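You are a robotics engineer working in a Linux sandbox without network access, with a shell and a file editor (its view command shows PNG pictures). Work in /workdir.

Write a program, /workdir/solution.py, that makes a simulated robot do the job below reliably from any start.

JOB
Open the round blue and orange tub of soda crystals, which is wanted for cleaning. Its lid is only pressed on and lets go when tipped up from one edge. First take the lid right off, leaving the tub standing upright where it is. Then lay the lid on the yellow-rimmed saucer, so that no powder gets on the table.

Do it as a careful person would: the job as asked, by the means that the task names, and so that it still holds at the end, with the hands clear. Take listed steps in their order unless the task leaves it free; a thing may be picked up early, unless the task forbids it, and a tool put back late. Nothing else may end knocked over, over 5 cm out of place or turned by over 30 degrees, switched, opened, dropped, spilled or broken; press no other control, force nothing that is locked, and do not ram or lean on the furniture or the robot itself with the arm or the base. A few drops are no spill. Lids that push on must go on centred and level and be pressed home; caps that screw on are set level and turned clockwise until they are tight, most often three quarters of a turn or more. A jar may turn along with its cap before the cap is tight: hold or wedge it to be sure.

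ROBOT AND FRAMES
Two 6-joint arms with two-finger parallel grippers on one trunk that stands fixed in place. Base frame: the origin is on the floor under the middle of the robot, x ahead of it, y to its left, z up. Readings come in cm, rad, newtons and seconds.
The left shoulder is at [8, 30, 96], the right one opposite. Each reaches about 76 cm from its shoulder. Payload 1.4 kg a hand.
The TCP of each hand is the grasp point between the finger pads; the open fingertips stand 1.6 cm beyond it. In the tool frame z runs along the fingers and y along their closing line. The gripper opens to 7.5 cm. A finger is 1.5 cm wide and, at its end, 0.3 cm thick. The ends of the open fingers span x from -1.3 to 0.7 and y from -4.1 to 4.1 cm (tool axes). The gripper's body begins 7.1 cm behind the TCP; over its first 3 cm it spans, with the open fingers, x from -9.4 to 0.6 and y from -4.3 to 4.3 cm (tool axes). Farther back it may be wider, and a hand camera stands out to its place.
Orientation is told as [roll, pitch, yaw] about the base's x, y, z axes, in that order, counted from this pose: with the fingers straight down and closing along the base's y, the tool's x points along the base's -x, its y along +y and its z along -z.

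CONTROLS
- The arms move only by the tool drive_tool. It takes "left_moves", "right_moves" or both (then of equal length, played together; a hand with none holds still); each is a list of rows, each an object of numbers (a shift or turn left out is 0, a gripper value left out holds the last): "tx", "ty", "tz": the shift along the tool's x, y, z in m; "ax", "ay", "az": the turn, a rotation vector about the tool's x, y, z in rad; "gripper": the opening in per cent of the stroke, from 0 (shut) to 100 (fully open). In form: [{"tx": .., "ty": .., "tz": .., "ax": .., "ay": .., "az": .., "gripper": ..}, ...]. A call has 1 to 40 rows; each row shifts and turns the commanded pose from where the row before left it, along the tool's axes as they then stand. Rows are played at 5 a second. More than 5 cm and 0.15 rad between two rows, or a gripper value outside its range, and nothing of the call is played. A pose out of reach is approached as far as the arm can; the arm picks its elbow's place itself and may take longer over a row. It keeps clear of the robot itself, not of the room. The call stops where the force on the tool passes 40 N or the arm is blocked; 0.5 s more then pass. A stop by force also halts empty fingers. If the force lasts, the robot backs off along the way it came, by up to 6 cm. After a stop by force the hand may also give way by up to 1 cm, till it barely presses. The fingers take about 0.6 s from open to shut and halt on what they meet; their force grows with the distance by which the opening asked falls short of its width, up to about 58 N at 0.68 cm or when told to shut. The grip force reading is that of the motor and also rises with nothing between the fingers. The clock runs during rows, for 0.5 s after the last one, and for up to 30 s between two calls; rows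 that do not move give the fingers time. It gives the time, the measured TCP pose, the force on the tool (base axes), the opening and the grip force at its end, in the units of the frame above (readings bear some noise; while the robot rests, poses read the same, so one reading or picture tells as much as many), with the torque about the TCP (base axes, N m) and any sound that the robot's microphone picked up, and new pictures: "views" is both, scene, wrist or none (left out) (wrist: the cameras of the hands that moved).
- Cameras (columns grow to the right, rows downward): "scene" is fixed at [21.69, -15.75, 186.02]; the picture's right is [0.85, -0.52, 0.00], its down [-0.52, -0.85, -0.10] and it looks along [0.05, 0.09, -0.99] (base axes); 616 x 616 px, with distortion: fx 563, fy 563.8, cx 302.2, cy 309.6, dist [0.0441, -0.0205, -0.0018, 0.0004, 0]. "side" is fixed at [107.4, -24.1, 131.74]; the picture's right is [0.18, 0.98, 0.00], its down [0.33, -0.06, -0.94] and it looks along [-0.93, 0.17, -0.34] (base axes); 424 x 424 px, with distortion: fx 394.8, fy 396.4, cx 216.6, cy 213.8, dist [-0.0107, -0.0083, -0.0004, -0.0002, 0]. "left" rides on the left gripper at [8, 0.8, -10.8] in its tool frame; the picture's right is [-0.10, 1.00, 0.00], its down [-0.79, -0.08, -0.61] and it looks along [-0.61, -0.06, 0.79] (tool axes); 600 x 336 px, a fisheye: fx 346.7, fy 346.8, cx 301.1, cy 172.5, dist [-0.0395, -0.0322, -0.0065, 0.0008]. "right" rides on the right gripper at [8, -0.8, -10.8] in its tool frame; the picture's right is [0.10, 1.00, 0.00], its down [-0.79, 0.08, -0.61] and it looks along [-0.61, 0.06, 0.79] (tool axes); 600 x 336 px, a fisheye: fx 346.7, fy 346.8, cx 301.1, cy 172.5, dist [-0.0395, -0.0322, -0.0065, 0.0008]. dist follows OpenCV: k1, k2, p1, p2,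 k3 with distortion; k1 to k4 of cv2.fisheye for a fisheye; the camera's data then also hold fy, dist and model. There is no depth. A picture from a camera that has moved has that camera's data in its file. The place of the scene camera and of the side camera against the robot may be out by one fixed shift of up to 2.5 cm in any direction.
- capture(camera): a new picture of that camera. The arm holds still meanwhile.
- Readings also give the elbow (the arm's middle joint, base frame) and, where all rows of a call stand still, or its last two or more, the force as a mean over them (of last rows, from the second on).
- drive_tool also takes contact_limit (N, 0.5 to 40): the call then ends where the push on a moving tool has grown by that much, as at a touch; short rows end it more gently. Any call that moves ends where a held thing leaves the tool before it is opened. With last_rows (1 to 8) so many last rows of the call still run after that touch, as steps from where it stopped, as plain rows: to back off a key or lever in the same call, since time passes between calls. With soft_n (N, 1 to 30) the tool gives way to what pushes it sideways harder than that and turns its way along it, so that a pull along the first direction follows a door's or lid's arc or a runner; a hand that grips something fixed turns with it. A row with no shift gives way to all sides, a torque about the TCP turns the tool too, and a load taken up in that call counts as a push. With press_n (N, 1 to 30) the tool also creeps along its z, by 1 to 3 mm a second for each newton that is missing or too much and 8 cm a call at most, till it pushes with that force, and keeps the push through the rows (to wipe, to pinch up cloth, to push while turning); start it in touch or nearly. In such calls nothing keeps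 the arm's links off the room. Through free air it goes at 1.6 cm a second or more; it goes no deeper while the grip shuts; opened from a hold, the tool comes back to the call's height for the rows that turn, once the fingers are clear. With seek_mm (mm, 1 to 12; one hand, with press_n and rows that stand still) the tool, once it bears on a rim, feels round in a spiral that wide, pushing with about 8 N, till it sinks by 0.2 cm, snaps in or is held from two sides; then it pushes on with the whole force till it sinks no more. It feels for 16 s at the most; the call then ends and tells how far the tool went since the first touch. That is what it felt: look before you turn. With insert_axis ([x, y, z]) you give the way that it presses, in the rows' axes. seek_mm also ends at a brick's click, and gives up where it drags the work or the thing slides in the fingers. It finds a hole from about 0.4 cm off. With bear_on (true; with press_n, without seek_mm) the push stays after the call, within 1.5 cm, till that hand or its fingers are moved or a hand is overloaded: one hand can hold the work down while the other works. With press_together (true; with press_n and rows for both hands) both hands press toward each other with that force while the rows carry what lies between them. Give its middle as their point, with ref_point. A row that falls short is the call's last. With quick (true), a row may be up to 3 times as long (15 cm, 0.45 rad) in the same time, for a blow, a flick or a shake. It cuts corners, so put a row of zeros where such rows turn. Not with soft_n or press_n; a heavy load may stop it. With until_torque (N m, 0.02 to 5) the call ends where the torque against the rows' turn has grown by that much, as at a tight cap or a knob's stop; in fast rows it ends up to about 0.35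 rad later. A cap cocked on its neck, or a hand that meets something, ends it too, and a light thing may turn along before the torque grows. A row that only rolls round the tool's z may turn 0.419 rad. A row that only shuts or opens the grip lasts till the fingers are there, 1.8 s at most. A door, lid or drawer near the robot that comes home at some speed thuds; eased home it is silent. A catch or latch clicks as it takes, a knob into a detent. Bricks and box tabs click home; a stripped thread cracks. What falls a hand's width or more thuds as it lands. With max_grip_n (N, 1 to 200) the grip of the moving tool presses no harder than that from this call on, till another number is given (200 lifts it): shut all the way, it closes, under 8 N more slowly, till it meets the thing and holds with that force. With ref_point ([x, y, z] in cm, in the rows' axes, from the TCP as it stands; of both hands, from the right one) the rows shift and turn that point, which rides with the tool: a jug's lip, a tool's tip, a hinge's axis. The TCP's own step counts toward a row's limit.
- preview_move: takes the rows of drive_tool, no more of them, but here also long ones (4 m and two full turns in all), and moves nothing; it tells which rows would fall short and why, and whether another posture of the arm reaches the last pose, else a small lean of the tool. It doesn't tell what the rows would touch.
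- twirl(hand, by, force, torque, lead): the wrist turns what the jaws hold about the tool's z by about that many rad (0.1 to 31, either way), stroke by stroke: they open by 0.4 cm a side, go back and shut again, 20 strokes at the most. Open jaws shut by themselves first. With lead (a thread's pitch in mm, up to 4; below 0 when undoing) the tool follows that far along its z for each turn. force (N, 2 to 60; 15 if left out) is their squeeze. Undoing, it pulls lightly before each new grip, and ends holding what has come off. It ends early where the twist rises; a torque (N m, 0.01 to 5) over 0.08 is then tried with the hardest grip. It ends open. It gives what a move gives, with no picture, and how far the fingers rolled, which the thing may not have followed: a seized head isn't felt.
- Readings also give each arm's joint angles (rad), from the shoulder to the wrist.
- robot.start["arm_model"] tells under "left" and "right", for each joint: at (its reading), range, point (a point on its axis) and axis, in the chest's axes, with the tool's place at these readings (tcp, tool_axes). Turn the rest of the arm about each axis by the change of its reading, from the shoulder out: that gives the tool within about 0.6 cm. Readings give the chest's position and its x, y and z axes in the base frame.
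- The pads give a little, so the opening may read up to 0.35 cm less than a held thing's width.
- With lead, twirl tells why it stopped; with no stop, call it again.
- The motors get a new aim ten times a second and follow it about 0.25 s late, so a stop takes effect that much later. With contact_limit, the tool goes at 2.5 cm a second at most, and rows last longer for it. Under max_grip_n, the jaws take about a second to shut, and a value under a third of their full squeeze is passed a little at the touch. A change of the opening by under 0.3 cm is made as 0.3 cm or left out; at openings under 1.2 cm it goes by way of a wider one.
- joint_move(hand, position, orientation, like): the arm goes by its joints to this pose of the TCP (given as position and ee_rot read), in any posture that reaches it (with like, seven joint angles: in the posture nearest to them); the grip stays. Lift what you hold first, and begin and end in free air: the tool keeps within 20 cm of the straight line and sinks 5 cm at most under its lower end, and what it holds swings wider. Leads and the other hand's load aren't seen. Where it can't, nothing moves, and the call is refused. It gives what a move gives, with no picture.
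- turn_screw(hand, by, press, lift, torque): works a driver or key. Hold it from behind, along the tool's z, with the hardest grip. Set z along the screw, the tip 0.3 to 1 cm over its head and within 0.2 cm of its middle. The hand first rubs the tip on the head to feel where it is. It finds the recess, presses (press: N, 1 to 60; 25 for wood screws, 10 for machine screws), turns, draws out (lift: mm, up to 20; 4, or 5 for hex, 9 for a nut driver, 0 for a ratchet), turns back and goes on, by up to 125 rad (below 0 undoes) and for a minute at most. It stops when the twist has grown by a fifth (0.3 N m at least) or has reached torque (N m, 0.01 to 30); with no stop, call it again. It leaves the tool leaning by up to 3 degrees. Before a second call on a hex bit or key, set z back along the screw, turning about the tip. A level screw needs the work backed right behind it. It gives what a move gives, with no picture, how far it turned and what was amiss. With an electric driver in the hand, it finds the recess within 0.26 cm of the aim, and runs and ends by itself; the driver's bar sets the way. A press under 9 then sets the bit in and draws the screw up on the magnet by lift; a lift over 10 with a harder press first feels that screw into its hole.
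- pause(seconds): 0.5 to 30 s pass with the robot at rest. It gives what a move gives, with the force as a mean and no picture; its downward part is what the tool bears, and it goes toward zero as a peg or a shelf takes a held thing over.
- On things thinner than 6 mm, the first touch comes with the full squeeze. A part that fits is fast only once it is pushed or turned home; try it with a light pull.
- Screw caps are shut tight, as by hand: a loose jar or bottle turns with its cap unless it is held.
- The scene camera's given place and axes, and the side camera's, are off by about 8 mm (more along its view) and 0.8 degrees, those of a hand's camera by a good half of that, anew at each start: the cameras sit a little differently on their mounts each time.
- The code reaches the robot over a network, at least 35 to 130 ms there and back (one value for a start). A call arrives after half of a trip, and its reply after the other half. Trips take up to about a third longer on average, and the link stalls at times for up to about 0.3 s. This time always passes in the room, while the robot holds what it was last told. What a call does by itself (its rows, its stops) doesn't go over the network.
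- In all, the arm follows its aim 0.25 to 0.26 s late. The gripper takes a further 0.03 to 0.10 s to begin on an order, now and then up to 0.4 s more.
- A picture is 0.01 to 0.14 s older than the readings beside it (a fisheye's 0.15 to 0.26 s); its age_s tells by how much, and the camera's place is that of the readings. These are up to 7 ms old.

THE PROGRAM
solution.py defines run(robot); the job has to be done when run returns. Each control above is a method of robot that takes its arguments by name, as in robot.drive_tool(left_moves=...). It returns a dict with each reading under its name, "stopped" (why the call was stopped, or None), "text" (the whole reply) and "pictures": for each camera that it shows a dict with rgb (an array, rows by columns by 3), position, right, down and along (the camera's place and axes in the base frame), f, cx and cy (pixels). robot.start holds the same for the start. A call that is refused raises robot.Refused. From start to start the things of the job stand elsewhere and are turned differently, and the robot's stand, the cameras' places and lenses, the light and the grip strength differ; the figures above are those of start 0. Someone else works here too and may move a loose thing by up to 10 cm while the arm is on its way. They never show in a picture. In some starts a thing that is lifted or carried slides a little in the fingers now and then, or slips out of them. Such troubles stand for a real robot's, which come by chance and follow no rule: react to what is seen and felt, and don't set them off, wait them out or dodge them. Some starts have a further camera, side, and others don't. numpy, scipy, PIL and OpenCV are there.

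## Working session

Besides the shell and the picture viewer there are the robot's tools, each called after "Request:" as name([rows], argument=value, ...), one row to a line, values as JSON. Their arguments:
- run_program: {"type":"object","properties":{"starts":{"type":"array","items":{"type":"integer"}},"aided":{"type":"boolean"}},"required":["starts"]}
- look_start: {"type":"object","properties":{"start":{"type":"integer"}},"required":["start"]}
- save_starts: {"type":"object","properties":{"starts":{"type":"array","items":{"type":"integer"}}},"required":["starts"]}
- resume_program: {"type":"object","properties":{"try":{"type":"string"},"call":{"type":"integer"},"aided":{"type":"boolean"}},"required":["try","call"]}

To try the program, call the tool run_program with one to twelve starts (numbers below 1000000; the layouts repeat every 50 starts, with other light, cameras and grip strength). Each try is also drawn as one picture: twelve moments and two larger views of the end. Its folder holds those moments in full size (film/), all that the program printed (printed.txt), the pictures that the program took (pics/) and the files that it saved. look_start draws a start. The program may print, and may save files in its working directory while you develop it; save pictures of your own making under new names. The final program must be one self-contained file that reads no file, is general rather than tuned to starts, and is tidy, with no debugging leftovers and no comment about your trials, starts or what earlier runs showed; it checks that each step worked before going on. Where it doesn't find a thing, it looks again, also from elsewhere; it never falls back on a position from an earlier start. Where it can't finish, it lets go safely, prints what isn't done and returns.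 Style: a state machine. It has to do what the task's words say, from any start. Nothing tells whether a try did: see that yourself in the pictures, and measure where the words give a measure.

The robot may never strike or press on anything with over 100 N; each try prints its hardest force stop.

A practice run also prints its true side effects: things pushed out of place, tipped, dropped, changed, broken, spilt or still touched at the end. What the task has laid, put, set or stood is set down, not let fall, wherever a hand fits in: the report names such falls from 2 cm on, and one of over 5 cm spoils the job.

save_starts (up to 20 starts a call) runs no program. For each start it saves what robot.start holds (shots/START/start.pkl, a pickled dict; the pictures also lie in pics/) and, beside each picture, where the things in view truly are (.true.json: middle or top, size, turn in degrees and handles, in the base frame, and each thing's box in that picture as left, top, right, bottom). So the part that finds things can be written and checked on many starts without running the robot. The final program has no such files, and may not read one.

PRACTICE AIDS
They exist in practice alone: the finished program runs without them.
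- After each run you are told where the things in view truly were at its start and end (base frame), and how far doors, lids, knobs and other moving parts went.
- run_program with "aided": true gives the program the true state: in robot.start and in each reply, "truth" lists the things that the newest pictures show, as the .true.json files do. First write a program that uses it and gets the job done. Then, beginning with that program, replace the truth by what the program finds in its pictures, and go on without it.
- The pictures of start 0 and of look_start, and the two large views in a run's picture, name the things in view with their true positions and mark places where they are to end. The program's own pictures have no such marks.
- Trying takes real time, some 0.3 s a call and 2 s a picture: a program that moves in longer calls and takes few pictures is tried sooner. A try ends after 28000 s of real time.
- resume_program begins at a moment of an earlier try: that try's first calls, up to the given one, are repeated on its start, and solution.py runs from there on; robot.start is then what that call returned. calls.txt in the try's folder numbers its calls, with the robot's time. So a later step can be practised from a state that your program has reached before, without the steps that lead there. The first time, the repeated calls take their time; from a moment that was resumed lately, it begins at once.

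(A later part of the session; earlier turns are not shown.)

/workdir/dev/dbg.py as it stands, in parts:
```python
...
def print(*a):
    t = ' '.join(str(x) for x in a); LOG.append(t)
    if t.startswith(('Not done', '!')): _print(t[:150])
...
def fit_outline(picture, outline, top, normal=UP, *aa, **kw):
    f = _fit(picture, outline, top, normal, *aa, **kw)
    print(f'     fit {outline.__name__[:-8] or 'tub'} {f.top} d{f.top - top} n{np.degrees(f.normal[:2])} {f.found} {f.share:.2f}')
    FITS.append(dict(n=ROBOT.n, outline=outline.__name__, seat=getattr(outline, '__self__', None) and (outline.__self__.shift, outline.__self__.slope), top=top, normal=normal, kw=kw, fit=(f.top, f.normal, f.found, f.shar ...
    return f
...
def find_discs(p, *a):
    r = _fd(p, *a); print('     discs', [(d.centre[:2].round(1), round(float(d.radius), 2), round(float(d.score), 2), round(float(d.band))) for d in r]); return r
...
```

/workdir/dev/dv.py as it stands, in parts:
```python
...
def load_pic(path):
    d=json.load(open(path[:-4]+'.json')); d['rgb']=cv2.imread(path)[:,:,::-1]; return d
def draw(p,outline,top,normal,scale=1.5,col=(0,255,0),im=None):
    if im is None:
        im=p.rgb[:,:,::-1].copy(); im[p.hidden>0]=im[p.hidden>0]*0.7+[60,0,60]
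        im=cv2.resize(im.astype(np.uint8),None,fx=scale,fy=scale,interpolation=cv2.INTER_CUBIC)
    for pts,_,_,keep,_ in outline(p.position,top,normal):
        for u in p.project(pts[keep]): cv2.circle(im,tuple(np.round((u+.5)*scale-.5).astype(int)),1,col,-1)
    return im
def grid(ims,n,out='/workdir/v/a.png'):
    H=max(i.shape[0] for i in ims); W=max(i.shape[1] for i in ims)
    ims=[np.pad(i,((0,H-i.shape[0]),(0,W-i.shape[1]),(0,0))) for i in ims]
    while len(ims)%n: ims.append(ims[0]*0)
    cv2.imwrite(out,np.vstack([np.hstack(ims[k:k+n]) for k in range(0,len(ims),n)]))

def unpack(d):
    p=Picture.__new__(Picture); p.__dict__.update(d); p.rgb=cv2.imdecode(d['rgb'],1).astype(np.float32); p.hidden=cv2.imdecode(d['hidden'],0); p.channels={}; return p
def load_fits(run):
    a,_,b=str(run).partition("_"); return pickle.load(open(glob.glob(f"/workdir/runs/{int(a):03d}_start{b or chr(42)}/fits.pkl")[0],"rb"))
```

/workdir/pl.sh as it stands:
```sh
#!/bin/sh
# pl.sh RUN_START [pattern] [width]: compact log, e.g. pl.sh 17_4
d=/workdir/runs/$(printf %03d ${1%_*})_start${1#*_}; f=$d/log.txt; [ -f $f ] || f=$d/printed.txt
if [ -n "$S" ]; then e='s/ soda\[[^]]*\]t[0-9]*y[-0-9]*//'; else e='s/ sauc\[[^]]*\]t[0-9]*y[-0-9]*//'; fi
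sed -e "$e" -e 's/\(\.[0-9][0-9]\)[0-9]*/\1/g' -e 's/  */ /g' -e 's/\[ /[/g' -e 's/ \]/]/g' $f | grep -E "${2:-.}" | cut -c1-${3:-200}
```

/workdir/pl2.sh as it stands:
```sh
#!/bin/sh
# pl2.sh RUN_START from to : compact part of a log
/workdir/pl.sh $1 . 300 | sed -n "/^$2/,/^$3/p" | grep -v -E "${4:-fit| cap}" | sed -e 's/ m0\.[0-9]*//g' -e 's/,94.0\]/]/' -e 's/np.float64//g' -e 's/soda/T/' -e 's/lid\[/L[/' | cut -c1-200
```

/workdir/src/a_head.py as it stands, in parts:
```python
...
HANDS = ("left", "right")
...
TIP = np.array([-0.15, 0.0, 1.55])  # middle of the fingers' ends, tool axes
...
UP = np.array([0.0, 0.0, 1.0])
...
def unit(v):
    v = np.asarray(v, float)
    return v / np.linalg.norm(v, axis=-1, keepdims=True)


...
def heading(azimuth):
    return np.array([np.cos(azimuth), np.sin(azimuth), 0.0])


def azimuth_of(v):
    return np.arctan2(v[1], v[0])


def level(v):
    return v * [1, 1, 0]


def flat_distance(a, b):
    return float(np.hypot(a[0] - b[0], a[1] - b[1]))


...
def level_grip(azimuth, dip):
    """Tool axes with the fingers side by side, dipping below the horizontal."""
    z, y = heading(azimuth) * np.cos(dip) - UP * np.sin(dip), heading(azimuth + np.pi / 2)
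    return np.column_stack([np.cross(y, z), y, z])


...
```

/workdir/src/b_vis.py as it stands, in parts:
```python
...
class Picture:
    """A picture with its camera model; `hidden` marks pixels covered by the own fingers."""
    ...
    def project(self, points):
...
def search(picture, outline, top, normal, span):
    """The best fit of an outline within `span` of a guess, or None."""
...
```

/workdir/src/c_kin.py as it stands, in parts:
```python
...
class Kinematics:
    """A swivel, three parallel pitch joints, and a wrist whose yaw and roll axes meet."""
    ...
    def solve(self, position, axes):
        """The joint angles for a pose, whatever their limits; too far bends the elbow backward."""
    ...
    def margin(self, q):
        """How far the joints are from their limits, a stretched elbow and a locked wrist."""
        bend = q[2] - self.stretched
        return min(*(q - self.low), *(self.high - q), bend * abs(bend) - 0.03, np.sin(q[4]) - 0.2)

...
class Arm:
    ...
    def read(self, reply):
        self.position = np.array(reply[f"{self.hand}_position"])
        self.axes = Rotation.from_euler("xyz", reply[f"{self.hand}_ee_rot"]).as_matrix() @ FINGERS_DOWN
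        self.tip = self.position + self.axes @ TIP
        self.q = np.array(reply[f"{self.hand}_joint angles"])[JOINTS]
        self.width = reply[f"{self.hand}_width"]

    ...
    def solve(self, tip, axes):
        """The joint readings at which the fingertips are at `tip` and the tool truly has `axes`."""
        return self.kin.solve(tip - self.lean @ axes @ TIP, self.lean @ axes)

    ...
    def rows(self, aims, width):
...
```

View /workdir/v/a.png

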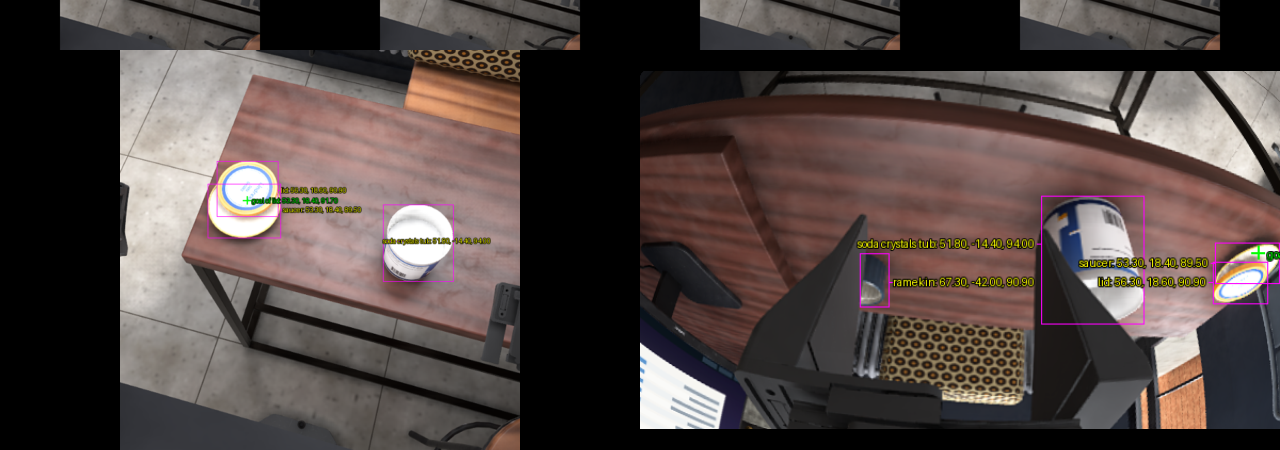

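```bash
cd /workdir && cat dev/dv.py && cat > dev/t40.py <<'E'
exec(open('/workdir/dev/dv.py').read())
import glob,re
for d in sorted(glob.glob('runs/'+sys.argv[1])):
    r,s=re.match(r'runs/0*(\d+)_start(\d+)',d).groups(); F=load_fits(f'{r}_{s}')
    sa=[f for f in F if f['outline']=='saucer_outline']
    if not sa: continue
    n=sa[-1]['n']; L=[f for f in F if f['n']>n and f['outline']=='lid_outline']
    if not L: continue
    n1=L[0]['n']; f=max([f for f in L if f['n']==n1],key=lambda f:f['fit'][3]*(f['fit'][2]>30))
    T=f['truth']; true=np.array(T['lid']['centre'])-T['saucer']['centre']
    log=open(d+'/log.txt').read(); loc=re.findall(r'locate \[(.*?)\]',log.split('\nlay\n')[0])[-1]; S=np.array(loc.split(),float)
    p=unpack(f['pic']); top,nrm=f['fit'][:2]
    up=L[0]['normal']
    # saucer in the same picture
    guess=top-level(true)*0-0.6*UP
    best=None
    for g in [guess+np.array([dx,dy,0]) for dx in(-1.5,0,1.5) for dy in (-1.5,0,1.5)]:
        x=fit_outline(p,saucer_outline,g,up,lean=0.02)
        if best is None or x.found>best.found: best=x
    print(f'{r}_{s}','true',true[:2].round(1),'est',(top-S)[:2].round(1),f"sh{f['fit'][3]:.2f}",'same-pic',(top-best.top).round(1),best.found,round(best.share,2))
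E
python3 dev/t40.py '03[789]*'
```

```text
import pickle,json,time,glob,sys,os
for f in ('a_head','b_vis','c_kin'): exec(open(f'/workdir/src/{f}.py').read())
np.set_printoptions(precision=2,suppress=True,linewidth=170)
def load_pic(path):
    d=json.load(open(path[:-4]+'.json')); d['rgb']=cv2.imread(path)[:,:,::-1]; return d
def draw(p,outline,top,normal,scale=1.5,col=(0,255,0),im=None):
    if im is None:
        im=p.rgb[:,:,::-1].copy(); im[p.hidden>0]=im[p.hidden>0]*0.7+[60,0,60]
        im=cv2.resize(im.astype(np.uint8),None,fx=scale,fy=scale,interpolation=cv2.INTER_CUBIC)
    for pts,_,_,keep,_ in outline(p.position,top,normal):
        for u in p.project(pts[keep]): cv2.circle(im,tuple(np.round((u+.5)*scale-.5).astype(int)),1,col,-1)
    return im
def grid(ims,n,out='/workdir/v/a.png'):
    H=max(i.shape[0] for i in ims); W=max(i.shape[1] for i in ims)
    ims=[np.pad(i,((0,H-i.shape[0]),(0,W-i.shape[1]),(0,0))) for i in ims]
    while len(ims)%n: ims.append(ims[0]*0)
    cv2.imwrite(out,np.vstack([np.hstack(ims[k:k+n]) for k in range(0,len(ims),n)]))

def unpack(d):
    p=Picture.__new__(Picture); p.__dict__.update(d); p.rgb=cv2.imdecode(d['rgb'],1).astype(np.float32); p.hidden=cv2.imdecode(d['hidden'],0); p.channels={}; return p
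def load_fits(run):
    a,_,b=str(run).partition("_"); return pickle.load(open(glob.glob(f"/workdir/runs/{int(a):03d}_start{b or chr(42)}/fits.pkl")[0],"rb"))
37_0 true [-1.  -0.9] est [0.2 0.5] sh0.94 same-pic [-2.1 -0.9  1. ] 57 0.98
37_11 true [-1.3  0.2] est [-2.2  0.1] sh0.90 same-pic [-2.3 -0.2  1.4] 54 1.0
37_2 true [-1.1 -0.8] est [-0.2 -0.8] sh0.92 same-pic [-0.5 -0.8  0.5] 51 1.0
37_29 true [-1.5 -0.2] est [-0.6 -0.9] sh0.96 same-pic [-1.4  0.6  0.6] 61 0.87
37_3 true [-1.4  0.4] est [-1.7  0.2] sh0.90 same-pic [-1.8  1.3  1.4] 66 0.99
37_8 true [-0.3 -1.2] est [-0.2 -1.3] sh0.78 same-pic [-0.4 -1.5  1.3] 70 1.0
38_12 true [-0.8 -0.8] est [-2.9 -0.5] sh0.66 same-pic [-3.1 -1.1  2.8] 54 1.0
38_13 true [-1.4 -0.4] est [-0.8 -0.7] sh0.90 same-pic [-0.9 -0.4  0.7] 55 1.0
38_15 true [-1.2 -0.7] est [-1.3 -0.6] sh0.88 same-pic [-1.6 -1.3  1.2] 61 0.98
38_17 true [ 0.  -1.3] est [ 0.4 -0.7] sh0.90 same-pic [-0.6 -1.3  0.5] 54 0.92
38_18 true [-1.3  0.1] est [-0.2  0.1] sh0.99 same-pic [-0.8  0.   0.6] 56 1.0
38_20 true [-1.4 -0.3] est [-1.  -0.1] sh0.94 same-pic [-2.2 -0.7  1.2] 62 1.0
38_4 true [-0.4  1.4] est [0.  1.2] sh0.87 same-pic [-1.2  2.   1.3] 62 0.98
38_5 true [-1.4 -0.6] est [ 0.  -1.5] sh0.94 same-pic [-1.1 -0.6  0.8] 59 0.98
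38_7 true [-1.2 -0.6] est [-1.1 -0. ] sh0.87 same-pic [-0.9 -0.4  0.7] 61 1.0
38_9 true [-0.8 -1.2] est [-2.1 -1.8] sh0.52 same-pic [-3.2 -2.6  4.2] 61 0.98
39_66 true [3.  0.2] est [3.8 2.8] sh1.00 same-pic [-3.2 -3.3  3.3] 67 0.88
39_69 true [-1.2  0.5] est [-0.   0.2] sh0.90 same-pic [-2.5  0.7  1.3] 61 0.97
39_72 true [-1.   0.6] est [-1.3 -0. ] sh0.84 same-pic [-1.8  0.9  1.2] 55 0.96
39_73 true [-0.6 -1.2] est [ 0.  -0.4] sh1.00 same-pic [-0.4 -0.9  0.7] 67 1.0
39_74 true [-1.3  1. ] est [-0.2  0.6] sh0.80 same-pic [-1.1  0.8  0.8] 57 1.0
39_75 true [-1.  1.] est [-0.6  0.2] sh0.91 same-pic [-2.1  1.3  1.3] 60 1.0
39_76 true [ 0.6 -0.6] est [ 0.6 -0.1] sh0.93 same-pic [-3.3  1.8  3.8] 74 0.9
39_77 true [-1.2  0.7] est [0.7 0.1] sh0.95 same-pic [-0.9  0.5  0.6] 57 1.0
39_78 true [0.8 1.1] est [0.4 0.8] sh0.98 same-pic [-3.4 -1.7  3.3] 51 0.84
39_80 true [-0.9  1.3] est [-1.   0.6] sh0.94 same-pic [-2.1  1.9  1.5] 62 0.98
39_83 true [-1.  -0.9] est [-0.9 -0.8] sh0.88 same-pic [-2.1 -1.   1.6] 56 1.0
39_85 true [-1.   0.8] est [-1.1  0.1] sh0.94 same-pic [-1.9  1.2  1.3] 57 0.98
```

```bash
cd /workdir && cat > dev/t41.py <<'E'
exec(open('/workdir/dev/dv.py').read())
import glob,re
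ims=[]
for run in sys.argv[1:]:
    F=load_fits(run); n=[f for f in F if f['outline']=='saucer_outline'][-1]['n']
    L=[f for f in F if f['n']>n and f['outline']=='lid_outline']; n1=L[0]['n']
    f=max([f for f in L if f['n']==n1],key=lambda f:f['fit'][3]*(f['fit'][2]>30))
    im=draw(unpack(f['pic']),lid_outline,*f['fit'][:2],scale=1.0); cv2.putText(im,run,(5,15),0,0.5,(0,255,255),1); ims.append(im)
grid(ims,3)
E
python3 dev/t41.py 38_12 38_9 39_66 39_76 39_78 37_0
```

```text
(no output)
```

View /workdir/v/a.png

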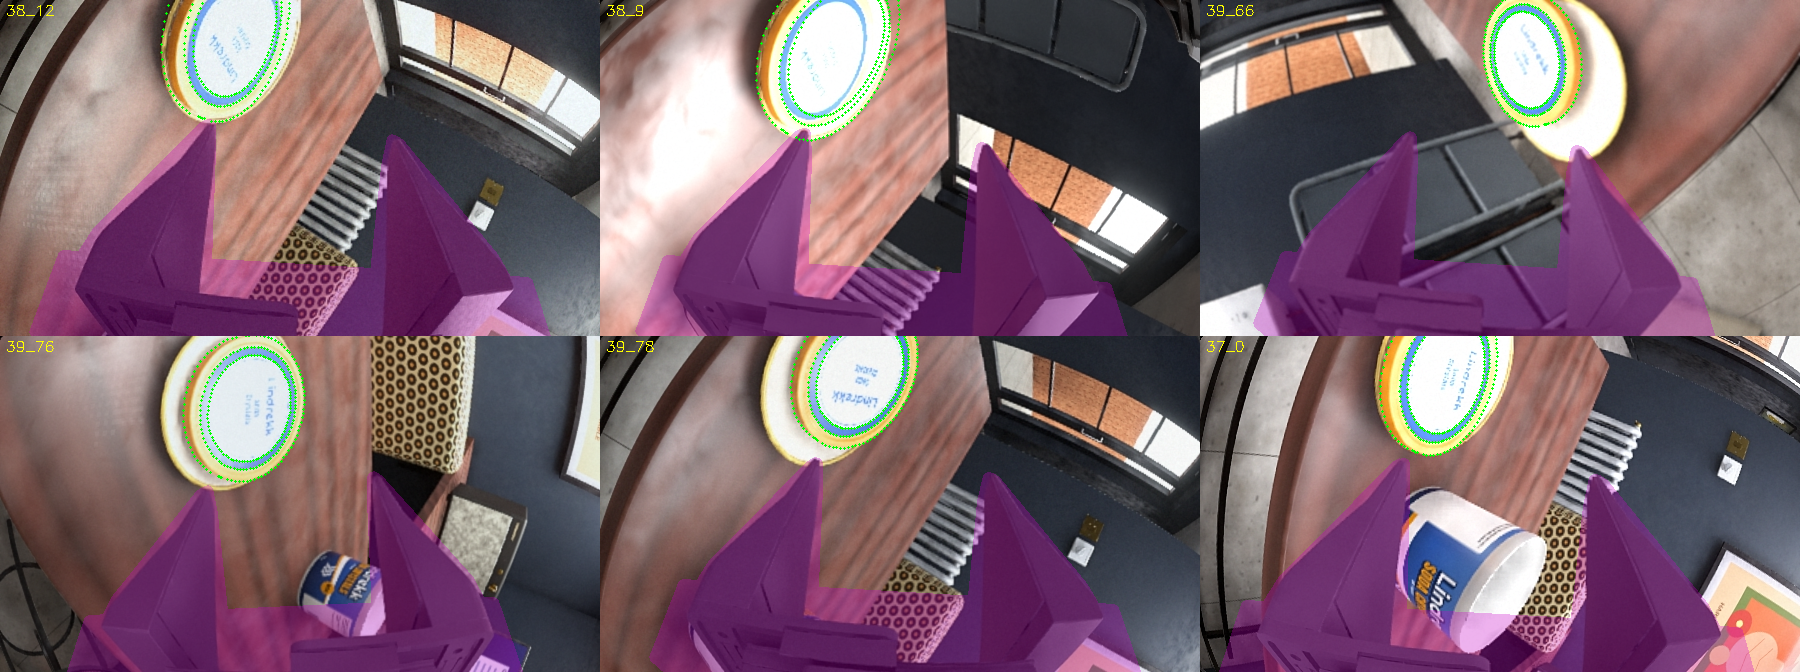

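```bash
cd /workdir && cat dev/t10.py | head -30; cat > dev/t42.py <<'E'
exec(open('/workdir/dev/dv.py').read())
for s in range(36):
    st=pickle.load(open(f'shots/{s}/start.pkl','rb'))
    T=json.load(open(glob.glob(f'shots/{s}/pics/*scene*.true.json')[0])); T=T.get('things',T) if isinstance(T,dict) else T; T={t['name']:t for t in T}
    S=np.array(T['saucer']['centre'])+[0,0,1]; tub=np.array(T['lid']['centre'])
    kins=[Kinematics(st,h) for h in HANDS]; k=min(kins,key=lambda k:flat_distance(k.point[0],S))
    az=azimuth_of(S-k.point[0]); o=''
    for dip in (110,90,75,60):
        ax=level_grip(az,np.radians(dip))
        cam=np.array([8,0,-10.8]); ray=unit([-np.sin(np.radians(25)),0,np.cos(np.radians(25))])
        pos=S-ax@(cam+28*ray)
        o+=f' | {dip}: look {k.margin(k.solve(pos,ax)):5.2f} z{pos[2]:.0f} far {k.margin(k.solve(S+10*heading(az)-ax@TIP,ax)):5.2f} near {k.margin(k.solve(S-10*heading(az)-ax@TIP,ax)):5.2f}'
    print(s,S[:2],f'd{flat_distance(k.point[0],S):.0f} tub{flat_distance(tub,S):.0f}',o)
E
python3 dev/t42.py
```

```text
exec(open('dev/dv.py').read()); exec(open('src/d_plan.py').read())
class A: solve=Arm.solve
def desc(a,lay):
    tip,R=a.pose(lay.tub); q=a.arm.kin.solve(tip-a.arm.lean@R@TIP,a.arm.lean@R); g=a.give(q)*18; c,r=a.arm.kin.balls(q)
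    lo=(c[1:,2]-r[1:]).min()-88.6
    ram=t.get('ramekin'); rm=np.maximum(np.hypot(*(c-ram)[:,:2].T)-4.2,c[:,2]-93.1)-r
    return f"{a.arm.hand[0]} p{np.degrees(azimuth_of(a.push+1e-3*a.ahead)):4.0f} h{np.degrees(azimuth_of(R[:,2])):4.0f} d{-np.degrees(np.arcsin(R[2,2])):3.0f} s{R[2,1]:4.1f} m{a.arm.kin.margin(q):.2f} Q{18/a.arm.kin.strain(q,q+g):.0f} c{a.hardship(lay):.1f} lo{lo:.1f} ram{rm.min():3.0f}"
ims=[]
for i in (map(int,sys.argv[1:]) if sys.argv[1:] else range(36)):
    s=pickle.load(open(f'shots/{i}/start.pkl','rb'))
    t={}
    for f in glob.glob(f'shots/{i}/pics/*.true.json'): t.update({x['name']:np.array(x['centre']) for x in json.load(open(f))['things']})
    t.setdefault('ramekin',np.array([200.,0,0]))
    arms=[]
    for h in HANDS:
        a=A(); a.hand=h; a.kin=Kinematics(s,h); a.offset=np.zeros(3); a.lean=turn([0,-float(os.environ.get('LEAN',0)),0]); arms.append(a)
    tub,sau=t['lid']+.5*UP,t['saucer']+UP
    lay=Layout(tub,sau,Seating()); t0=time.time()
    try:
        p,b=plan_clamp(arms,lay,[]); n,=plan_pinch(arms,lay,[]); c,l=plan_lay(n.arm,lay,np.sign(n.axes[2,1]))
        print(f'{i:2d}',lay.tub[:2].round(),desc(p,lay),'|',desc(b,lay),'|',desc(n,lay)[:1],desc(n,lay)[8:30],f'lay{np.degrees(l.azimuth):.0f} c{c:.1f} {time.time()-t0:.0f}s')
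    except Setback as e: print(i,lay.tub,e)

0 [39.6 17.7] d36 tub19  | 110: look -1.16 z106 far -1.15 near  0.11 | 90: look -0.16 z105 far -0.32 near  0.45 | 75: look  0.25 z104 far  0.49 near  0.70 | 60: look  0.58 z101 far  0.80 near  0.63
1 [40.7 16.2] d37 tub35  | 110: look -1.20 z106 far -1.38 near  0.08 | 90: look -0.20 z105 far -0.46 near  0.44 | 75: look  0.24 z104 far  0.44 near  0.71 | 60: look  0.60 z101 far  0.80 near  0.68
2 [58.6 -0.1] d61 tub25  | 110: look -3.87 z106 far -4.47 near -1.82 | 90: look -2.40 z105 far -3.47 near -0.77 | 75: look -1.08 z104 far -2.59 near  0.18 | 60: look  0.43 z101 far -1.63 near  0.80
3 [64.4 -1.7] d65 tub20  | 110: look -4.41 z106 far -5.02 near -2.42 | 90: look -2.94 z105 far -4.04 near -1.38 | 75: look -1.63 z104 far -3.17 near -0.45 | 60: look -0.14 z101 far -2.23 near  0.59
4 [44.  -3.9] d46 tub18  | 110: look -2.08 z106 far -2.58 near -0.22 | 90: look -0.83 z105 far -1.54 near  0.31 | 75: look  0.15 z104 far -0.61 near  0.67 | 60: look  0.66 z101 far  0.42 near  0.80
5 [53.1 19.9] d48 tub42  | 110: look -2.34 z106 far -2.86 near -0.57 | 90: look -0.89 z105 far -1.83 near  0.26 | 75: look  0.10 z104 far -0.91 near  0.65 | 60: look  0.65 z101 far  0.12 near  0.80
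6 [ 67.7 -16.4] d63 tub29  | 110: look -4.20 z106 far -4.81 near -2.19 | 90: look -2.73 z105 far -3.82 near -1.14 | 75: look -1.41 z104 far -2.95 near -0.21 | 60: look  0.08 z101 far -2.00 near  0.79
7 [48.  12.2] d46 tub24  | 110: look -2.02 z106 far -2.52 near -0.20 | 90: look -0.82 z105 far -1.48 near  0.32 | 75: look  0.16 z104 far -0.55 near  0.68 | 60: look  0.66 z101 far  0.49 near  0.80
8 [38.8 21.9] d34 tub42  | 110: look -1.10 z106 far -0.92 near  0.15 | 90: look -0.12 z105 far  0.03 near  0.46 | 75: look  0.24 z104 far  0.55 near  0.69 | 60: look  0.55 z101 far  0.80 near  0.58
9 [41.7  7.6] d42 tub23  | 110: look -1.58 z106 far -2.04 near -0.05 | 90: look -0.66 z105 far -0.99 near  0.39 | 75: look  0.21 z104 far -0.05 near  0.70 | 60: look  0.65 z101 far  0.80 near  0.80
10 [43.6  3. ] d46 tub25  | 110: look -2.10 z106 far -2.61 near -0.24 | 90: look -0.84 z105 far -1.57 near  0.31 | 75: look  0.15 z104 far -0.64 near  0.67 | 60: look  0.66 z101 far  0.39 near  0.80
11 [60.7 25. ] d55 tub28  | 110: look -3.18 z106 far -3.75 near -1.03 | 90: look -1.72 z105 far -2.74 near -0.08 | 75: look -0.47 z104 far -1.84 near  0.52 | 60: look  0.59 z101 far -0.85 near  0.80
12 [40.5 14.5] d38 tub33  | 110: look -1.21 z106 far -1.44 near  0.07 | 90: look -0.22 z105 far -0.48 near  0.43 | 75: look  0.24 z104 far  0.42 near  0.71 | 60: look  0.61 z101 far  0.80 near  0.69
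13 [49.4 11.9] d47 tub25  | 110: look -2.20 z106 far -2.71 near -0.30 | 90: look -0.86 z105 far -1.67 near  0.29 | 75: look  0.13 z104 far -0.74 near  0.66 | 60: look  0.66 z101 far  0.29 near  0.80
14 [43.5 20.6] d39 tub30  | 110: look -1.23 z106 far -1.56 near  0.05 | 90: look -0.25 z105 far -0.52 near  0.43 | 75: look  0.24 z104 far  0.39 near  0.71 | 60: look  0.62 z101 far  0.80 near  0.71
15 [50.5 18.7] d46 tub33  | 110: look -2.06 z106 far -2.56 near -0.21 | 90: look -0.83 z105 far -1.52 near  0.32 | 75: look  0.16 z104 far -0.59 near  0.68 | 60: look  0.66 z101 far  0.45 near  0.80
16 [53.3 18.4] d49 tub32  | 110: look -2.41 z106 far -2.93 near -0.64 | 90: look -0.96 z105 far -1.90 near  0.25 | 75: look  0.08 z104 far -0.98 near  0.64 | 60: look  0.65 z101 far  0.04 near  0.80
17 [38.9  9.6] d39 tub28  | 110: look -1.23 z106 far -1.57 near  0.05 | 90: look -0.25 z105 far -0.53 near  0.43 | 75: look  0.24 z104 far  0.39 near  0.71 | 60: look  0.62 z101 far  0.80 near  0.71
18 [66.5 24. ] d61 tub31  | 110: look -3.91 z106 far -4.51 near -1.86 | 90: look -2.44 z105 far -3.51 near -0.81 | 75: look -1.12 z104 far -2.63 near  0.14 | 60: look  0.39 z101 far -1.67 near  0.80
19 [63.5 20.3] d58 tub29  | 110: look -3.60 z106 far -4.19 near -1.51 | 90: look -2.14 z105 far -3.19 near -0.51 | 75: look -0.81 z104 far -2.30 near  0.40 | 60: look  0.52 z101 far -1.32 near  0.80
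20 [59.3 23.1] d54 tub40  | 110: look -3.04 z106 far -3.60 near -0.92 | 90: look -1.58 z105 far -2.58 near  0.04 | 75: look -0.42 z104 far -1.68 near  0.55 | 60: look  0.61 z101 far -0.68 near  0.80
21 [54.4 -0.5] d57 tub21  | 110: look -3.40 z106 far -3.98 near -1.28 | 90: look -1.94 z105 far -2.97 near -0.41 | 75: look -0.61 z104 far -2.08 near  0.46 | 60: look  0.56 z101 far -1.10 near  0.80
22 [54.1 17.3] d50 tub29  | 110: look -2.54 z106 far -3.07 near -0.73 | 90: look -1.09 z105 far -2.05 near  0.22 | 75: look  0.04 z104 far -1.13 near  0.63 | 60: look  0.65 z101 far -0.11 near  0.80
23 [43.6 16.7] d40 tub29  | 110: look -1.29 z106 far -1.73 near  0.02 | 90: look -0.32 z105 far -0.68 near  0.41 | 75: look  0.23 z104 far  0.27 near  0.71 | 60: look  0.63 z101 far  0.80 near  0.75
24 [52.4 11.8] d50 tub32  | 110: look -2.55 z106 far -3.09 near -0.74 | 90: look -1.10 z105 far -2.06 near  0.21 | 75: look  0.04 z104 far -1.14 near  0.62 | 60: look  0.65 z101 far -0.12 near  0.80
25 [62.6 14.6] d59 tub22  | 110: look -3.65 z106 far -4.24 near -1.56 | 90: look -2.18 z105 far -3.23 near -0.52 | 75: look -0.85 z104 far -2.35 near  0.39 | 60: look  0.52 z101 far -1.38 near  0.80
26 [54.2 10.3] d52 tub32  | 110: look -2.83 z106 far -3.38 near -0.85 | 90: look -1.36 z105 far -2.35 near  0.13 | 75: look -0.23 z104 far -1.44 near  0.58 | 60: look  0.63 z101 far -0.44 near  0.80
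27 [68.3  6.6] d67 tub23  | 110: look -4.60 z106 far -5.23 near -2.65 | 90: look -3.14 z105 far -4.25 near -1.61 | 75: look -1.83 z104 far -3.39 near -0.68 | 60: look -0.37 z101 far -2.46 near  0.35
28 [38.9  5.6] d41 tub22  | 110: look -1.43 z106 far -1.88 near -0.01 | 90: look -0.44 z105 far -0.83 near  0.40 | 75: look  0.23 z104 far  0.11 near  0.71 | 60: look  0.64 z101 far  0.80 near  0.79
29 [68.7  8.8] d66 tub31  | 110: look -4.56 z106 far -5.18 near -2.60 | 90: look -3.10 z105 far -4.20 near -1.56 | 75: look -1.79 z104 far -3.34 near -0.63 | 60: look -0.32 z101 far -2.41 near  0.41
30 [46.1  6.4] d47 tub27  | 110: look -2.13 z106 far -2.64 near -0.25 | 90: look -0.84 z105 far -1.60 near  0.30 | 75: look  0.14 z104 far -0.67 near  0.67 | 60: look  0.66 z101 far  0.36 near  0.80
31 [46.9 16.2] d43 tub34  | 110: look -1.71 z106 far -2.19 near -0.08 | 90: look -0.72 z105 far -1.14 near  0.37 | 75: look  0.20 z104 far -0.21 near  0.70 | 60: look  0.65 z101 far  0.79 near  0.80
32 [62.3 16.2] d58 tub30  | 110: look -3.56 z106 far -4.15 near -1.46 | 90: look -2.09 z105 far -3.14 near -0.49 | 75: look -0.76 z104 far -2.25 near  0.42 | 60: look  0.53 z101 far -1.28 near  0.80
33 [38.7 10.9] d38 tub23  | 110: look -1.21 z106 far -1.45 near  0.07 | 90: look -0.22 z105 far -0.48 near  0.43 | 75: look  0.24 z104 far  0.42 near  0.71 | 60: look  0.61 z101 far  0.80 near  0.69
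34 [52.9 21.9] d48 tub17  | 110: look -2.27 z106 far -2.79 near -0.36 | 90: look -0.87 z105 far -1.75 near  0.28 | 75: look  0.12 z104 far -0.83 near  0.66 | 60: look  0.65 z101 far  0.20 near  0.80
35 [41.8 15.5] d39 tub32  | 110: look -1.23 z106 far -1.55 near  0.05 | 90: look -0.25 z105 far -0.52 near  0.43 | 75: look  0.24 z104 far  0.39 near  0.71 | 60: look  0.62 z101 far  0.80 near  0.71
```

```bash
cd /workdir && ls runs/039_start66/pics | head -30; python3 -c "
from PIL import Image
import glob,json
for d in sorted(glob.glob('runs/03[89]*')):
    f=sorted(glob.glob(d+'/film/*.png'))[-1]; j=sorted(glob.glob(d+'/pics/*scene*.json'))
    J=json.load(open(j[0])); print(d[5:],Image.open(f).size,Image.open(j[0][:-5]+'.png').size,J['position'],round(J['f']),[round(x,2) for x in J['along']])
"
```

```text
000_left.json
000_left.png
000_right.json
000_right.png
000_scene.json
000_scene.png
000_side.json
000_side.png
005_scene.json
005_scene.png
008_left.json
008_left.png
009_right.json
009_right.png
012_left.json
012_left.png
013_right.json
013_right.png
015_left.json
015_left.png
019_right.json
019_right.png
021_right.json
021_right.png
034_left.json
034_left.png
036_left.json
036_left.png
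038_left.json
038_left.png
038_start12 (640, 400) (616, 616) [14.47, 7.79, 184.21] 676 [0.18, -0.18, -0.97]
038_start13 (640, 400) (616, 616) [22.71, 2.19, 182.26] 831 [0.25, 0.02, -0.97]
038_start15 (640, 400) (616, 616) [11.31, 3.06, 178.22] 759 [0.41, -0.05, -0.91]
038_start17 (640, 400) (616, 616) [31.84, 2.88, 189.7] 707 [0.09, -0.02, -1.0]
038_start18 (640, 400) (616, 616) [27.26, -15.54, 184.77] 831 [0.26, 0.3, -0.92]
038_start20 (640, 400) (616, 616) [35.88, -6.56, 187.06] 712 [0.14, 0.11, -0.98]
038_start4 (640, 400) (616, 616) [18.62, -13.79, 186.27] 652 [0.11, 0.06, -0.99]
038_start5 (640, 400) (616, 616) [23.25, 2.49, 188.76] 546 [0.14, -0.11, -0.98]
038_start7 (640, 400) (616, 616) [34.83, 3.88, 183.96] 831 [0.05, -0.05, -1.0]
038_start9 (640, 400) (616, 616) [29.07, -1.45, 188.46] 528 [0.04, -0.11, -0.99]
039_start66 (640, 400) (616, 616) [13.92, -5.7, 179.17] 785 [0.35, 0.1, -0.93]
039_start69 (640, 400) (616, 616) [18.32, 9.05, 186.83] 519 [0.24, -0.17, -0.95]
039_start72 (640, 400) (616, 616) [37.62, -7.36, 184.26] 831 [0.03, 0.16, -0.99]
039_start73 (640, 400) (616, 616) [18.27, -1.05, 187.02] 606 [0.17, -0.1, -0.98]
039_start74 (640, 400) (616, 616) [19.83, 9.28, 185.61] 621 [0.12, -0.15, -0.98]
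039_start75 (640, 400) (616, 616) [17.89, -12.93, 188.0] 593 [0.28, 0.09, -0.96]
039_start76 (640, 400) (616, 616) [40.96, 0.71, 187.28] 730 [0.09, -0.05, -0.99]
039_start77 (640, 400) (616, 616) [20.71, 8.44, 187.73] 831 [0.35, -0.02, -0.94]
039_start78 (640, 400) (616, 616) [16.89, -4.43, 186.6] 555 [0.16, -0.05, -0.99]
039_start80 (640, 400) (616, 616) [34.0, -18.7, 188.19] 761 [-0.05, 0.19, -0.98]
039_start83 (640, 400) (616, 616) [25.94, -16.3, 187.22] 831 [0.07, 0.26, -0.96]
039_start85 (640, 400) (616, 616) [6.14, -5.19, 183.19] 540 [0.31, -0.04, -0.95]
```

```bash
cd /workdir && cat > dev/t43.py <<'E'
exec(open('/workdir/dev/dv.py').read())
# crops of the lid in the scene camera for the worst cameras
ims=[]
for d in ['039_start66','039_start69','038_start9','039_start85','038_start5','039_start78','039_start75','038_start13']:
    fs=sorted(glob.glob(f'runs/{d}/pics/*scene*.png')); p=Picture(load_pic(fs[-1]))
    ds=find_discs(p,95)[:2]
    for dd in sorted(ds,key=lambda x:-x.band):
        u=p.project(dd.centre).astype(int); c=cv2.getRectSubPix(p.rgb[:,:,::-1].astype(np.uint8),(140,140),tuple(map(float,u)))
        ims.append(cv2.resize(c,None,fx=2.5,fy=2.5,interpolation=cv2.INTER_CUBIC))
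grid(ims,4)
E
python3 dev/t43.py
```

```text
(no output)
```

View /workdir/v/a.png

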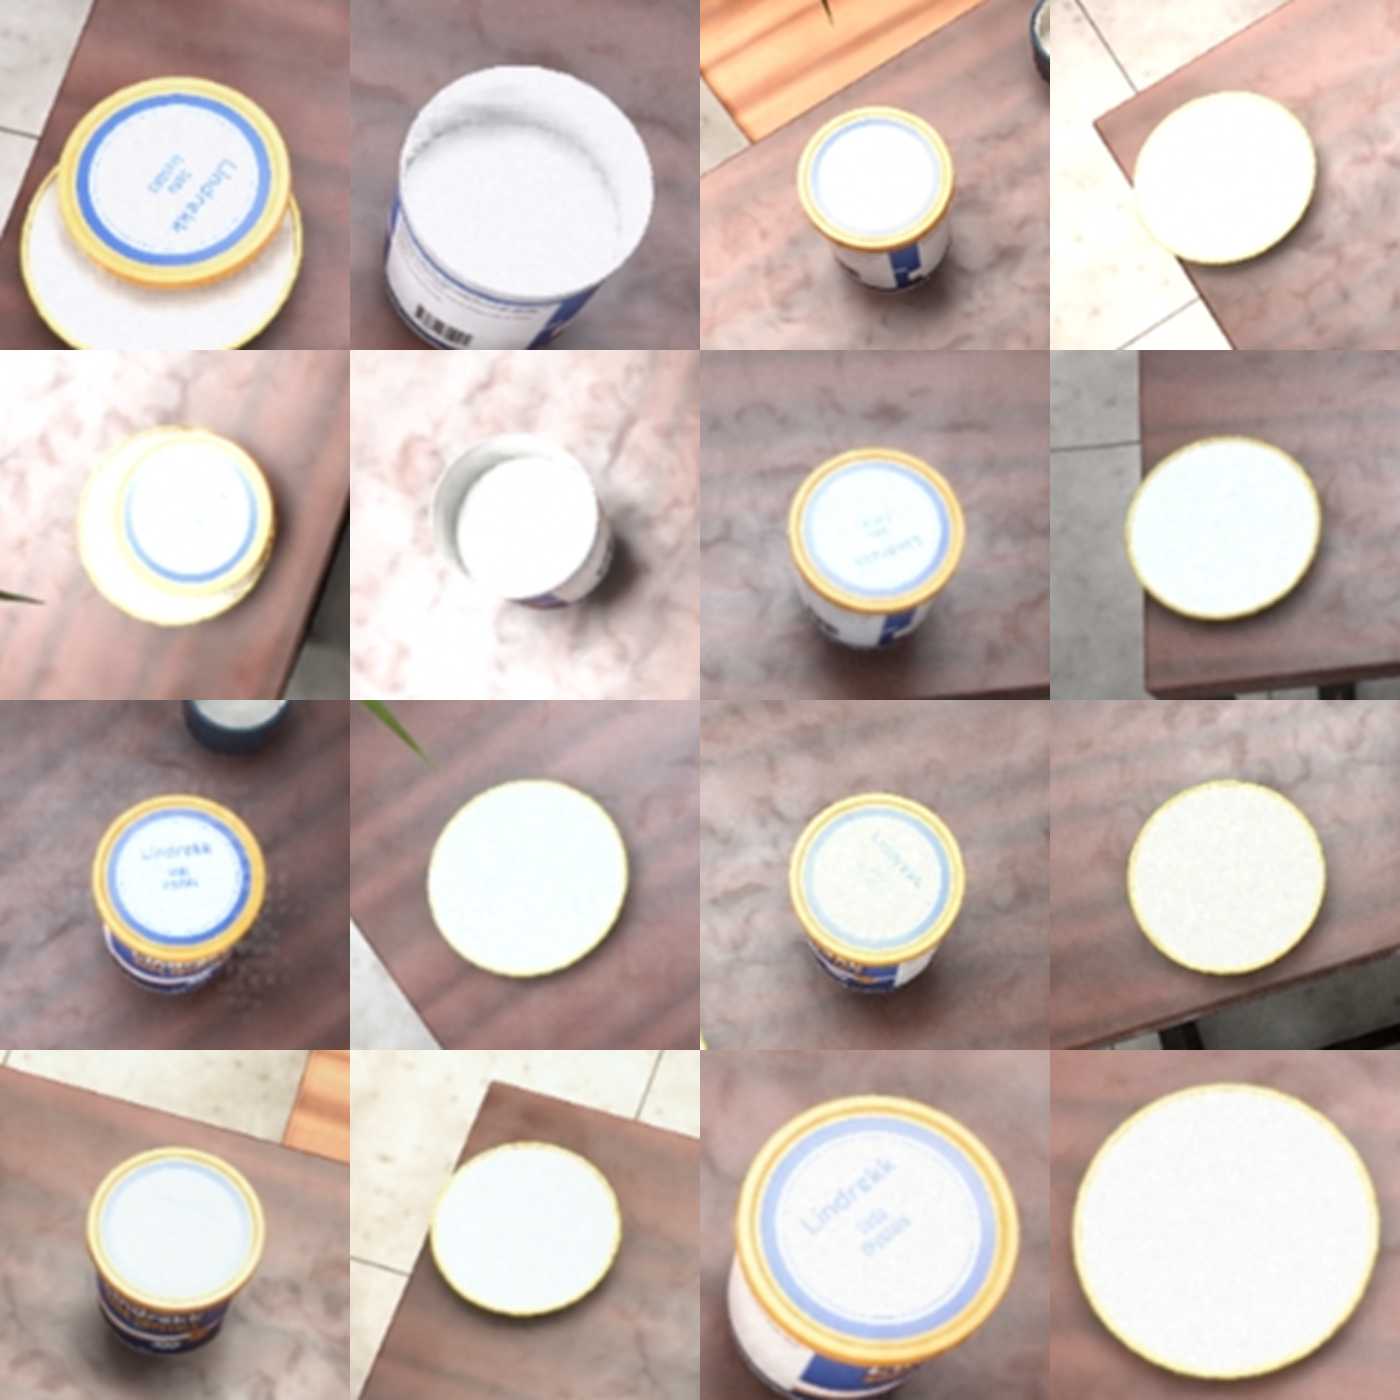

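```bash
cd /workdir && cat > dev/t44.py <<'E'
exec(open('/workdir/dev/dv.py').read())
ims=[]
for f in sorted(glob.glob('runs/038_start5/pics/*scene*.png')):
    p=Picture(load_pic(f)); dd=max(find_discs(p,95)[:2],key=lambda x:x.band)
    c=cv2.getRectSubPix(p.rgb[:,:,::-1].astype(np.uint8),(160,160),tuple(map(float,p.project(dd.centre)))); c=cv2.resize(c,None,fx=3,fy=3,interpolation=cv2.INTER_CUBIC)
    cv2.putText(c,f[-13:],(5,15),0,0.5,(0,255,255),1); ims.append(c)
grid(ims,3)
E
python3 dev/t44.py
```

```text
(no output)
```

View /workdir/v/a.png

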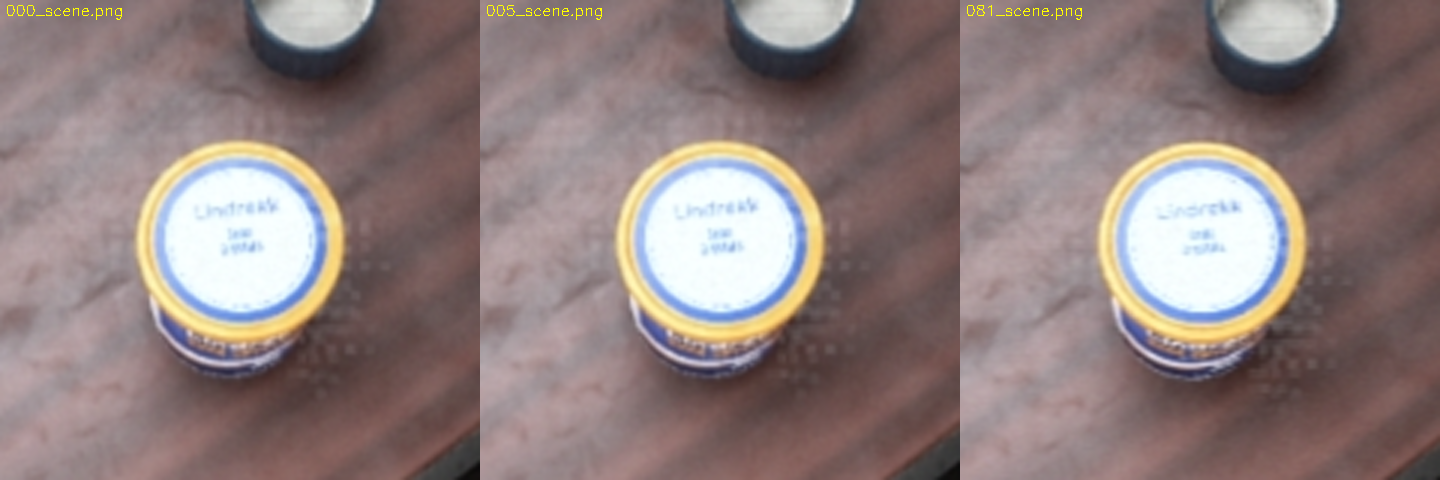

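```bash
cd /workdir && cat > dev/t45.py <<'E'
import glob,re,sys,numpy as np
np.set_printoptions(precision=1,suppress=True,linewidth=200)
# lid against saucer, along/across the lay heading, through lay and release
for d in sorted(glob.glob('/workdir/runs/'+sys.argv[1])):
    t=open(d+'/log.txt').read()
    if '\nlay\n' not in t: continue
    seg=t.split('\nlay\n')[-1].split('\ncheck\n')[0]; rows=[]; rel=None
    for l in seg.split('\n'):
        if l=='release': rel=len(rows)
        m=re.search(r'\| [lr] \[(.*?)\].*lid\[(.*?)\]t(\d+).*sauc\[(.*?)\]',l)
        if m: rows.append((np.array(m[1].split(),float),np.array(m[2].split(','),float),int(m[3]),np.array(m[4].split(','),float)))
    h=rows[-2][0]-rows[-1][0]; h[2]=0; h/=np.linalg.norm(h); c=np.cross([0,0,1],h)
    f=lambda r:f"{(r[1]-r[3])@h:4.1f},{(r[1]-r[3])@c:4.1f} z{r[1][2]} t{r[2]:<2d}"
    print(d[-11:].replace('start',''),' | '.join(f(r) for r in [rows[rel-2],*rows[rel-1:]]),'sau',f"{(rows[-1][3]-rows[0][3])@h:.1f}")
E
python3 dev/t45.py '03[89]*'
```

```text
Traceback (most recent call last):
  File "/workdir/dev/t45.py", line 14, in <module>
    print(d[-11:].replace('start',''),' | '.join(f(r) for r in [rows[rel-2],*rows[rel-1:]]),'sau',f"{(rows[-1][3]-rows[0][3])@h:.1f}")
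                                                                     ~~~^~
TypeError: unsupported operand type(s) for -: 'NoneType' and 'int'
```

```bash
cd /workdir && sed -i "s/seg=t.split('\\\\nlay\\\\n')\[-1\]/seg=t.split('\\\\nlay\\\\n')[1]/" dev/t45.py && sed -i "s/if l=='release': rel/if l.startswith('release'): rel/" dev/t45.py && grep -n "seg=" dev/t45.py && python3 dev/t45.py '03[89]*'; ./pl2.sh 38_12 lay check | head
```

```text
7:    seg=t.split('\nlay\n')[1].split('\ncheck\n')[0]; rows=[]; rel=None
lay
 #60 t91 | r [39.48 12.85 94.3] e[-0.06 -0.18 -0.67] w0.75 F[0 -2 -2] T[50.1,-16.7]t0y158 L[40.7,15.0,93.3]t16y171
 #61 t93 | r [39.62 12.89 93.14] e[0.17 0.26 1.11] w0.75 F[0 -2 5] T[50.1,-16.7]t0y158 L[40.7,15.2,92.3]t16y171
 #62 t94 | r [39.59 12.9 93.01] e[0.14 0.27 0.98] w3.56 F[1 0 1] T[50.1,-16.7]t0y158 L[40.6,15.0,91.5]t8y172
 #63 t96 | r [38.85 12.03 91.97] e[-0.07 -0.26 -0.98] w3.56 F[0 0 -3] T[50.1,-16.7]t0y158 L[39.9,14.0,91.2]t14y171
 #64 t98 | r [36.82 9.68 92.58] e[0.07 0.08 -0.57] w3.56 F[3 3 -1] T[50.1,-16.7]t0y158 L[39.8,13.9,90.7]t5y171
checkTraceback (most recent call last):
  File "/workdir/dev/t45.py", line 14, in <module>
    print(d[-11:].replace('start',''),' | '.join(f(r) for r in [rows[rel-2],*rows[rel-1:]]),'sau',f"{(rows[-1][3]-rows[0][3])@h:.1f}")
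                                                                     ~~~^~
TypeError: unsupported operand type(s) for -: 'NoneType' and 'int'
```

```bash
cd /workdir && sed -i "s/if l.startswith('release'): rel=len(rows)/if rel is None and re.search(r' w[2-4]\\\\.',l): rel=len(rows)/" dev/t45.py && python3 dev/t45.py '03[89]*'
```

```text
038_12  0.5, 0.2 z93.3 t16 |  0.5, 0.3 z92.3 t16 |  0.3, 0.3 z91.5 t8  | -1.1, 0.1 z91.2 t14 | -1.3, 0.1 z90.7 t5  sau 0.4
038_13  0.5, 0.9 z93.1 t17 |  0.5, 0.7 z92.4 t16 |  0.2, 0.7 z91.7 t9  | -0.8, 0.4 z91.2 t12 | -1.4, 0.3 z90.8 t6  sau 0.4
038_15  0.3,-0.3 z92.9 t17 |  0.4,-0.1 z92.3 t17 | -0.0,-0.1 z91.3 t7  | -0.9,-0.3 z91.0 t11 | -1.4,-0.3 z90.7 t6  sau -0.4
038_17  0.5,-1.2 z92.9 t18 |  0.6,-1.1 z92.4 t16 |  0.1,-1.0 z91.5 t8  | -0.8,-0.7 z91.2 t14 | -1.1,-0.6 z90.8 t7  sau 0.3
038_18 -0.1,-0.9 z93.1 t16 | -0.0,-0.7 z92.2 t16 | -0.3,-0.7 z91.5 t9  | -1.1,-0.5 z91.3 t15 | -1.3,-0.6 z90.8 t6  sau 0.1
038_20  0.5,-0.8 z93.2 t17 |  0.5,-0.8 z92.4 t15 |  0.2,-0.8 z91.6 t8  | -0.9,-0.4 z91.3 t15 | -1.5,-0.2 z90.8 t9  sau 0.3
/038_4  0.5,-0.9 z93.3 t15 |  0.5,-0.8 z92.3 t15 |  0.3,-0.7 z91.6 t7  | -0.9,-0.7 z91.5 t17 | -1.5,-0.4 z90.8 t8  sau -0.0
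/038_5  0.4,-0.7 z92.8 t18 |  0.5,-0.6 z92.4 t17 |  0.1,-0.5 z91.5 t8  | -1.1,-0.0 z91.2 t14 | -1.5,-0.1 z90.8 t8  sau 0.3
/038_7  0.3,-0.4 z93.0 t17 |  0.4,-0.4 z92.3 t16 |  0.1,-0.4 z91.5 t8  | -0.9,-0.4 z91.4 t16 | -1.2,-0.4 z90.8 t7  sau 0.0
/038_9 -0.0, 0.8 z93.1 t16 |  0.0, 0.5 z92.2 t15 | -0.1, 0.5 z91.5 t8  | -1.0, 0.5 z91.3 t15 | -1.4, 0.4 z90.8 t7  sau 0.0
039_66  3.0,-0.7 z92.7 t18 |  3.0,-0.7 z91.3 t17 |  2.9,-0.7 z91.0 t7  |  2.9,-0.7 z90.9 t1  |  2.9,-0.7 z90.9 t0  sau 0.0
039_69  0.3,-0.6 z93.1 t17 |  0.3,-0.5 z92.3 t16 | -0.0,-0.4 z91.5 t8  | -0.7,-0.6 z91.3 t12 | -1.2,-0.5 z90.8 t8  sau 0.1
039_72  0.7,-0.5 z93.0 t16 |  0.8,-0.3 z92.4 t15 |  0.2,-0.1 z91.4 t7  | -0.6,-0.2 z91.5 t14 | -1.1,-0.2 z90.7 t4  sau 0.3
039_73  0.3,-0.4 z92.8 t17 |  0.4,-0.3 z92.3 t15 |  0.1,-0.3 z91.6 t8  | -0.5,-0.4 z91.2 t8  | -1.2,-0.5 z90.8 t7  sau 0.6
039_74  0.3,-1.1 z92.8 t17 |  0.3,-0.9 z92.3 t16 |  0.0,-0.8 z91.7 t10 | -0.7,-1.0 z91.4 t14 | -1.4,-0.7 z90.8 t6  sau 0.0
039_75  0.4,-0.1 z93.0 t15 |  0.4, 0.0 z92.2 t15 |  0.1, 0.0 z91.5 t8  | -0.6,-0.0 z91.4 t12 | -1.4,-0.1 z90.8 t8  sau 0.1
039_76  0.9,-0.6 z93.1 t16 |  1.2,-0.8 z92.3 t15 |  0.9,-0.7 z91.5 t6  |  0.7,-0.6 z91.4 t5  |  0.6,-0.6 z90.7 t4  sau 0.2
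039_77  0.0,-0.7 z92.9 t17 |  0.2,-0.7 z92.3 t16 | -0.0,-0.6 z91.6 t9  | -0.7,-0.5 z91.4 t13 | -1.3,-0.4 z90.7 t6  sau -0.1
039_78  1.0, 0.2 z93.0 t16 |  1.3, 0.1 z92.3 t14 |  1.2, 0.1 z91.5 t6  |  1.4, 0.1 z91.1 t2  |  1.4, 0.0 z90.7 t7  sau 0.6
039_80  0.1,-0.2 z92.9 t17 |  0.2,-0.0 z92.2 t16 | -0.1,-0.0 z91.3 t8  | -1.0,-0.2 z91.2 t13 | -1.6,-0.2 z90.8 t9  sau 0.3
039_83  0.4,-0.2 z92.9 t18 |  0.4, 0.0 z92.3 t16 |  0.1, 0.1 z91.4 t8  | -0.5, 0.0 z91.4 t12 | -1.3,-0.0 z90.8 t5  sau 0.6
039_85  0.2,-0.2 z93.1 t17 |  0.4,-0.2 z92.2 t16 | -0.1,-0.2 z91.3 t7  | -0.6,-0.3 z91.6 t15 | -1.3,-0.3 z90.7 t6  sau 0.4
```

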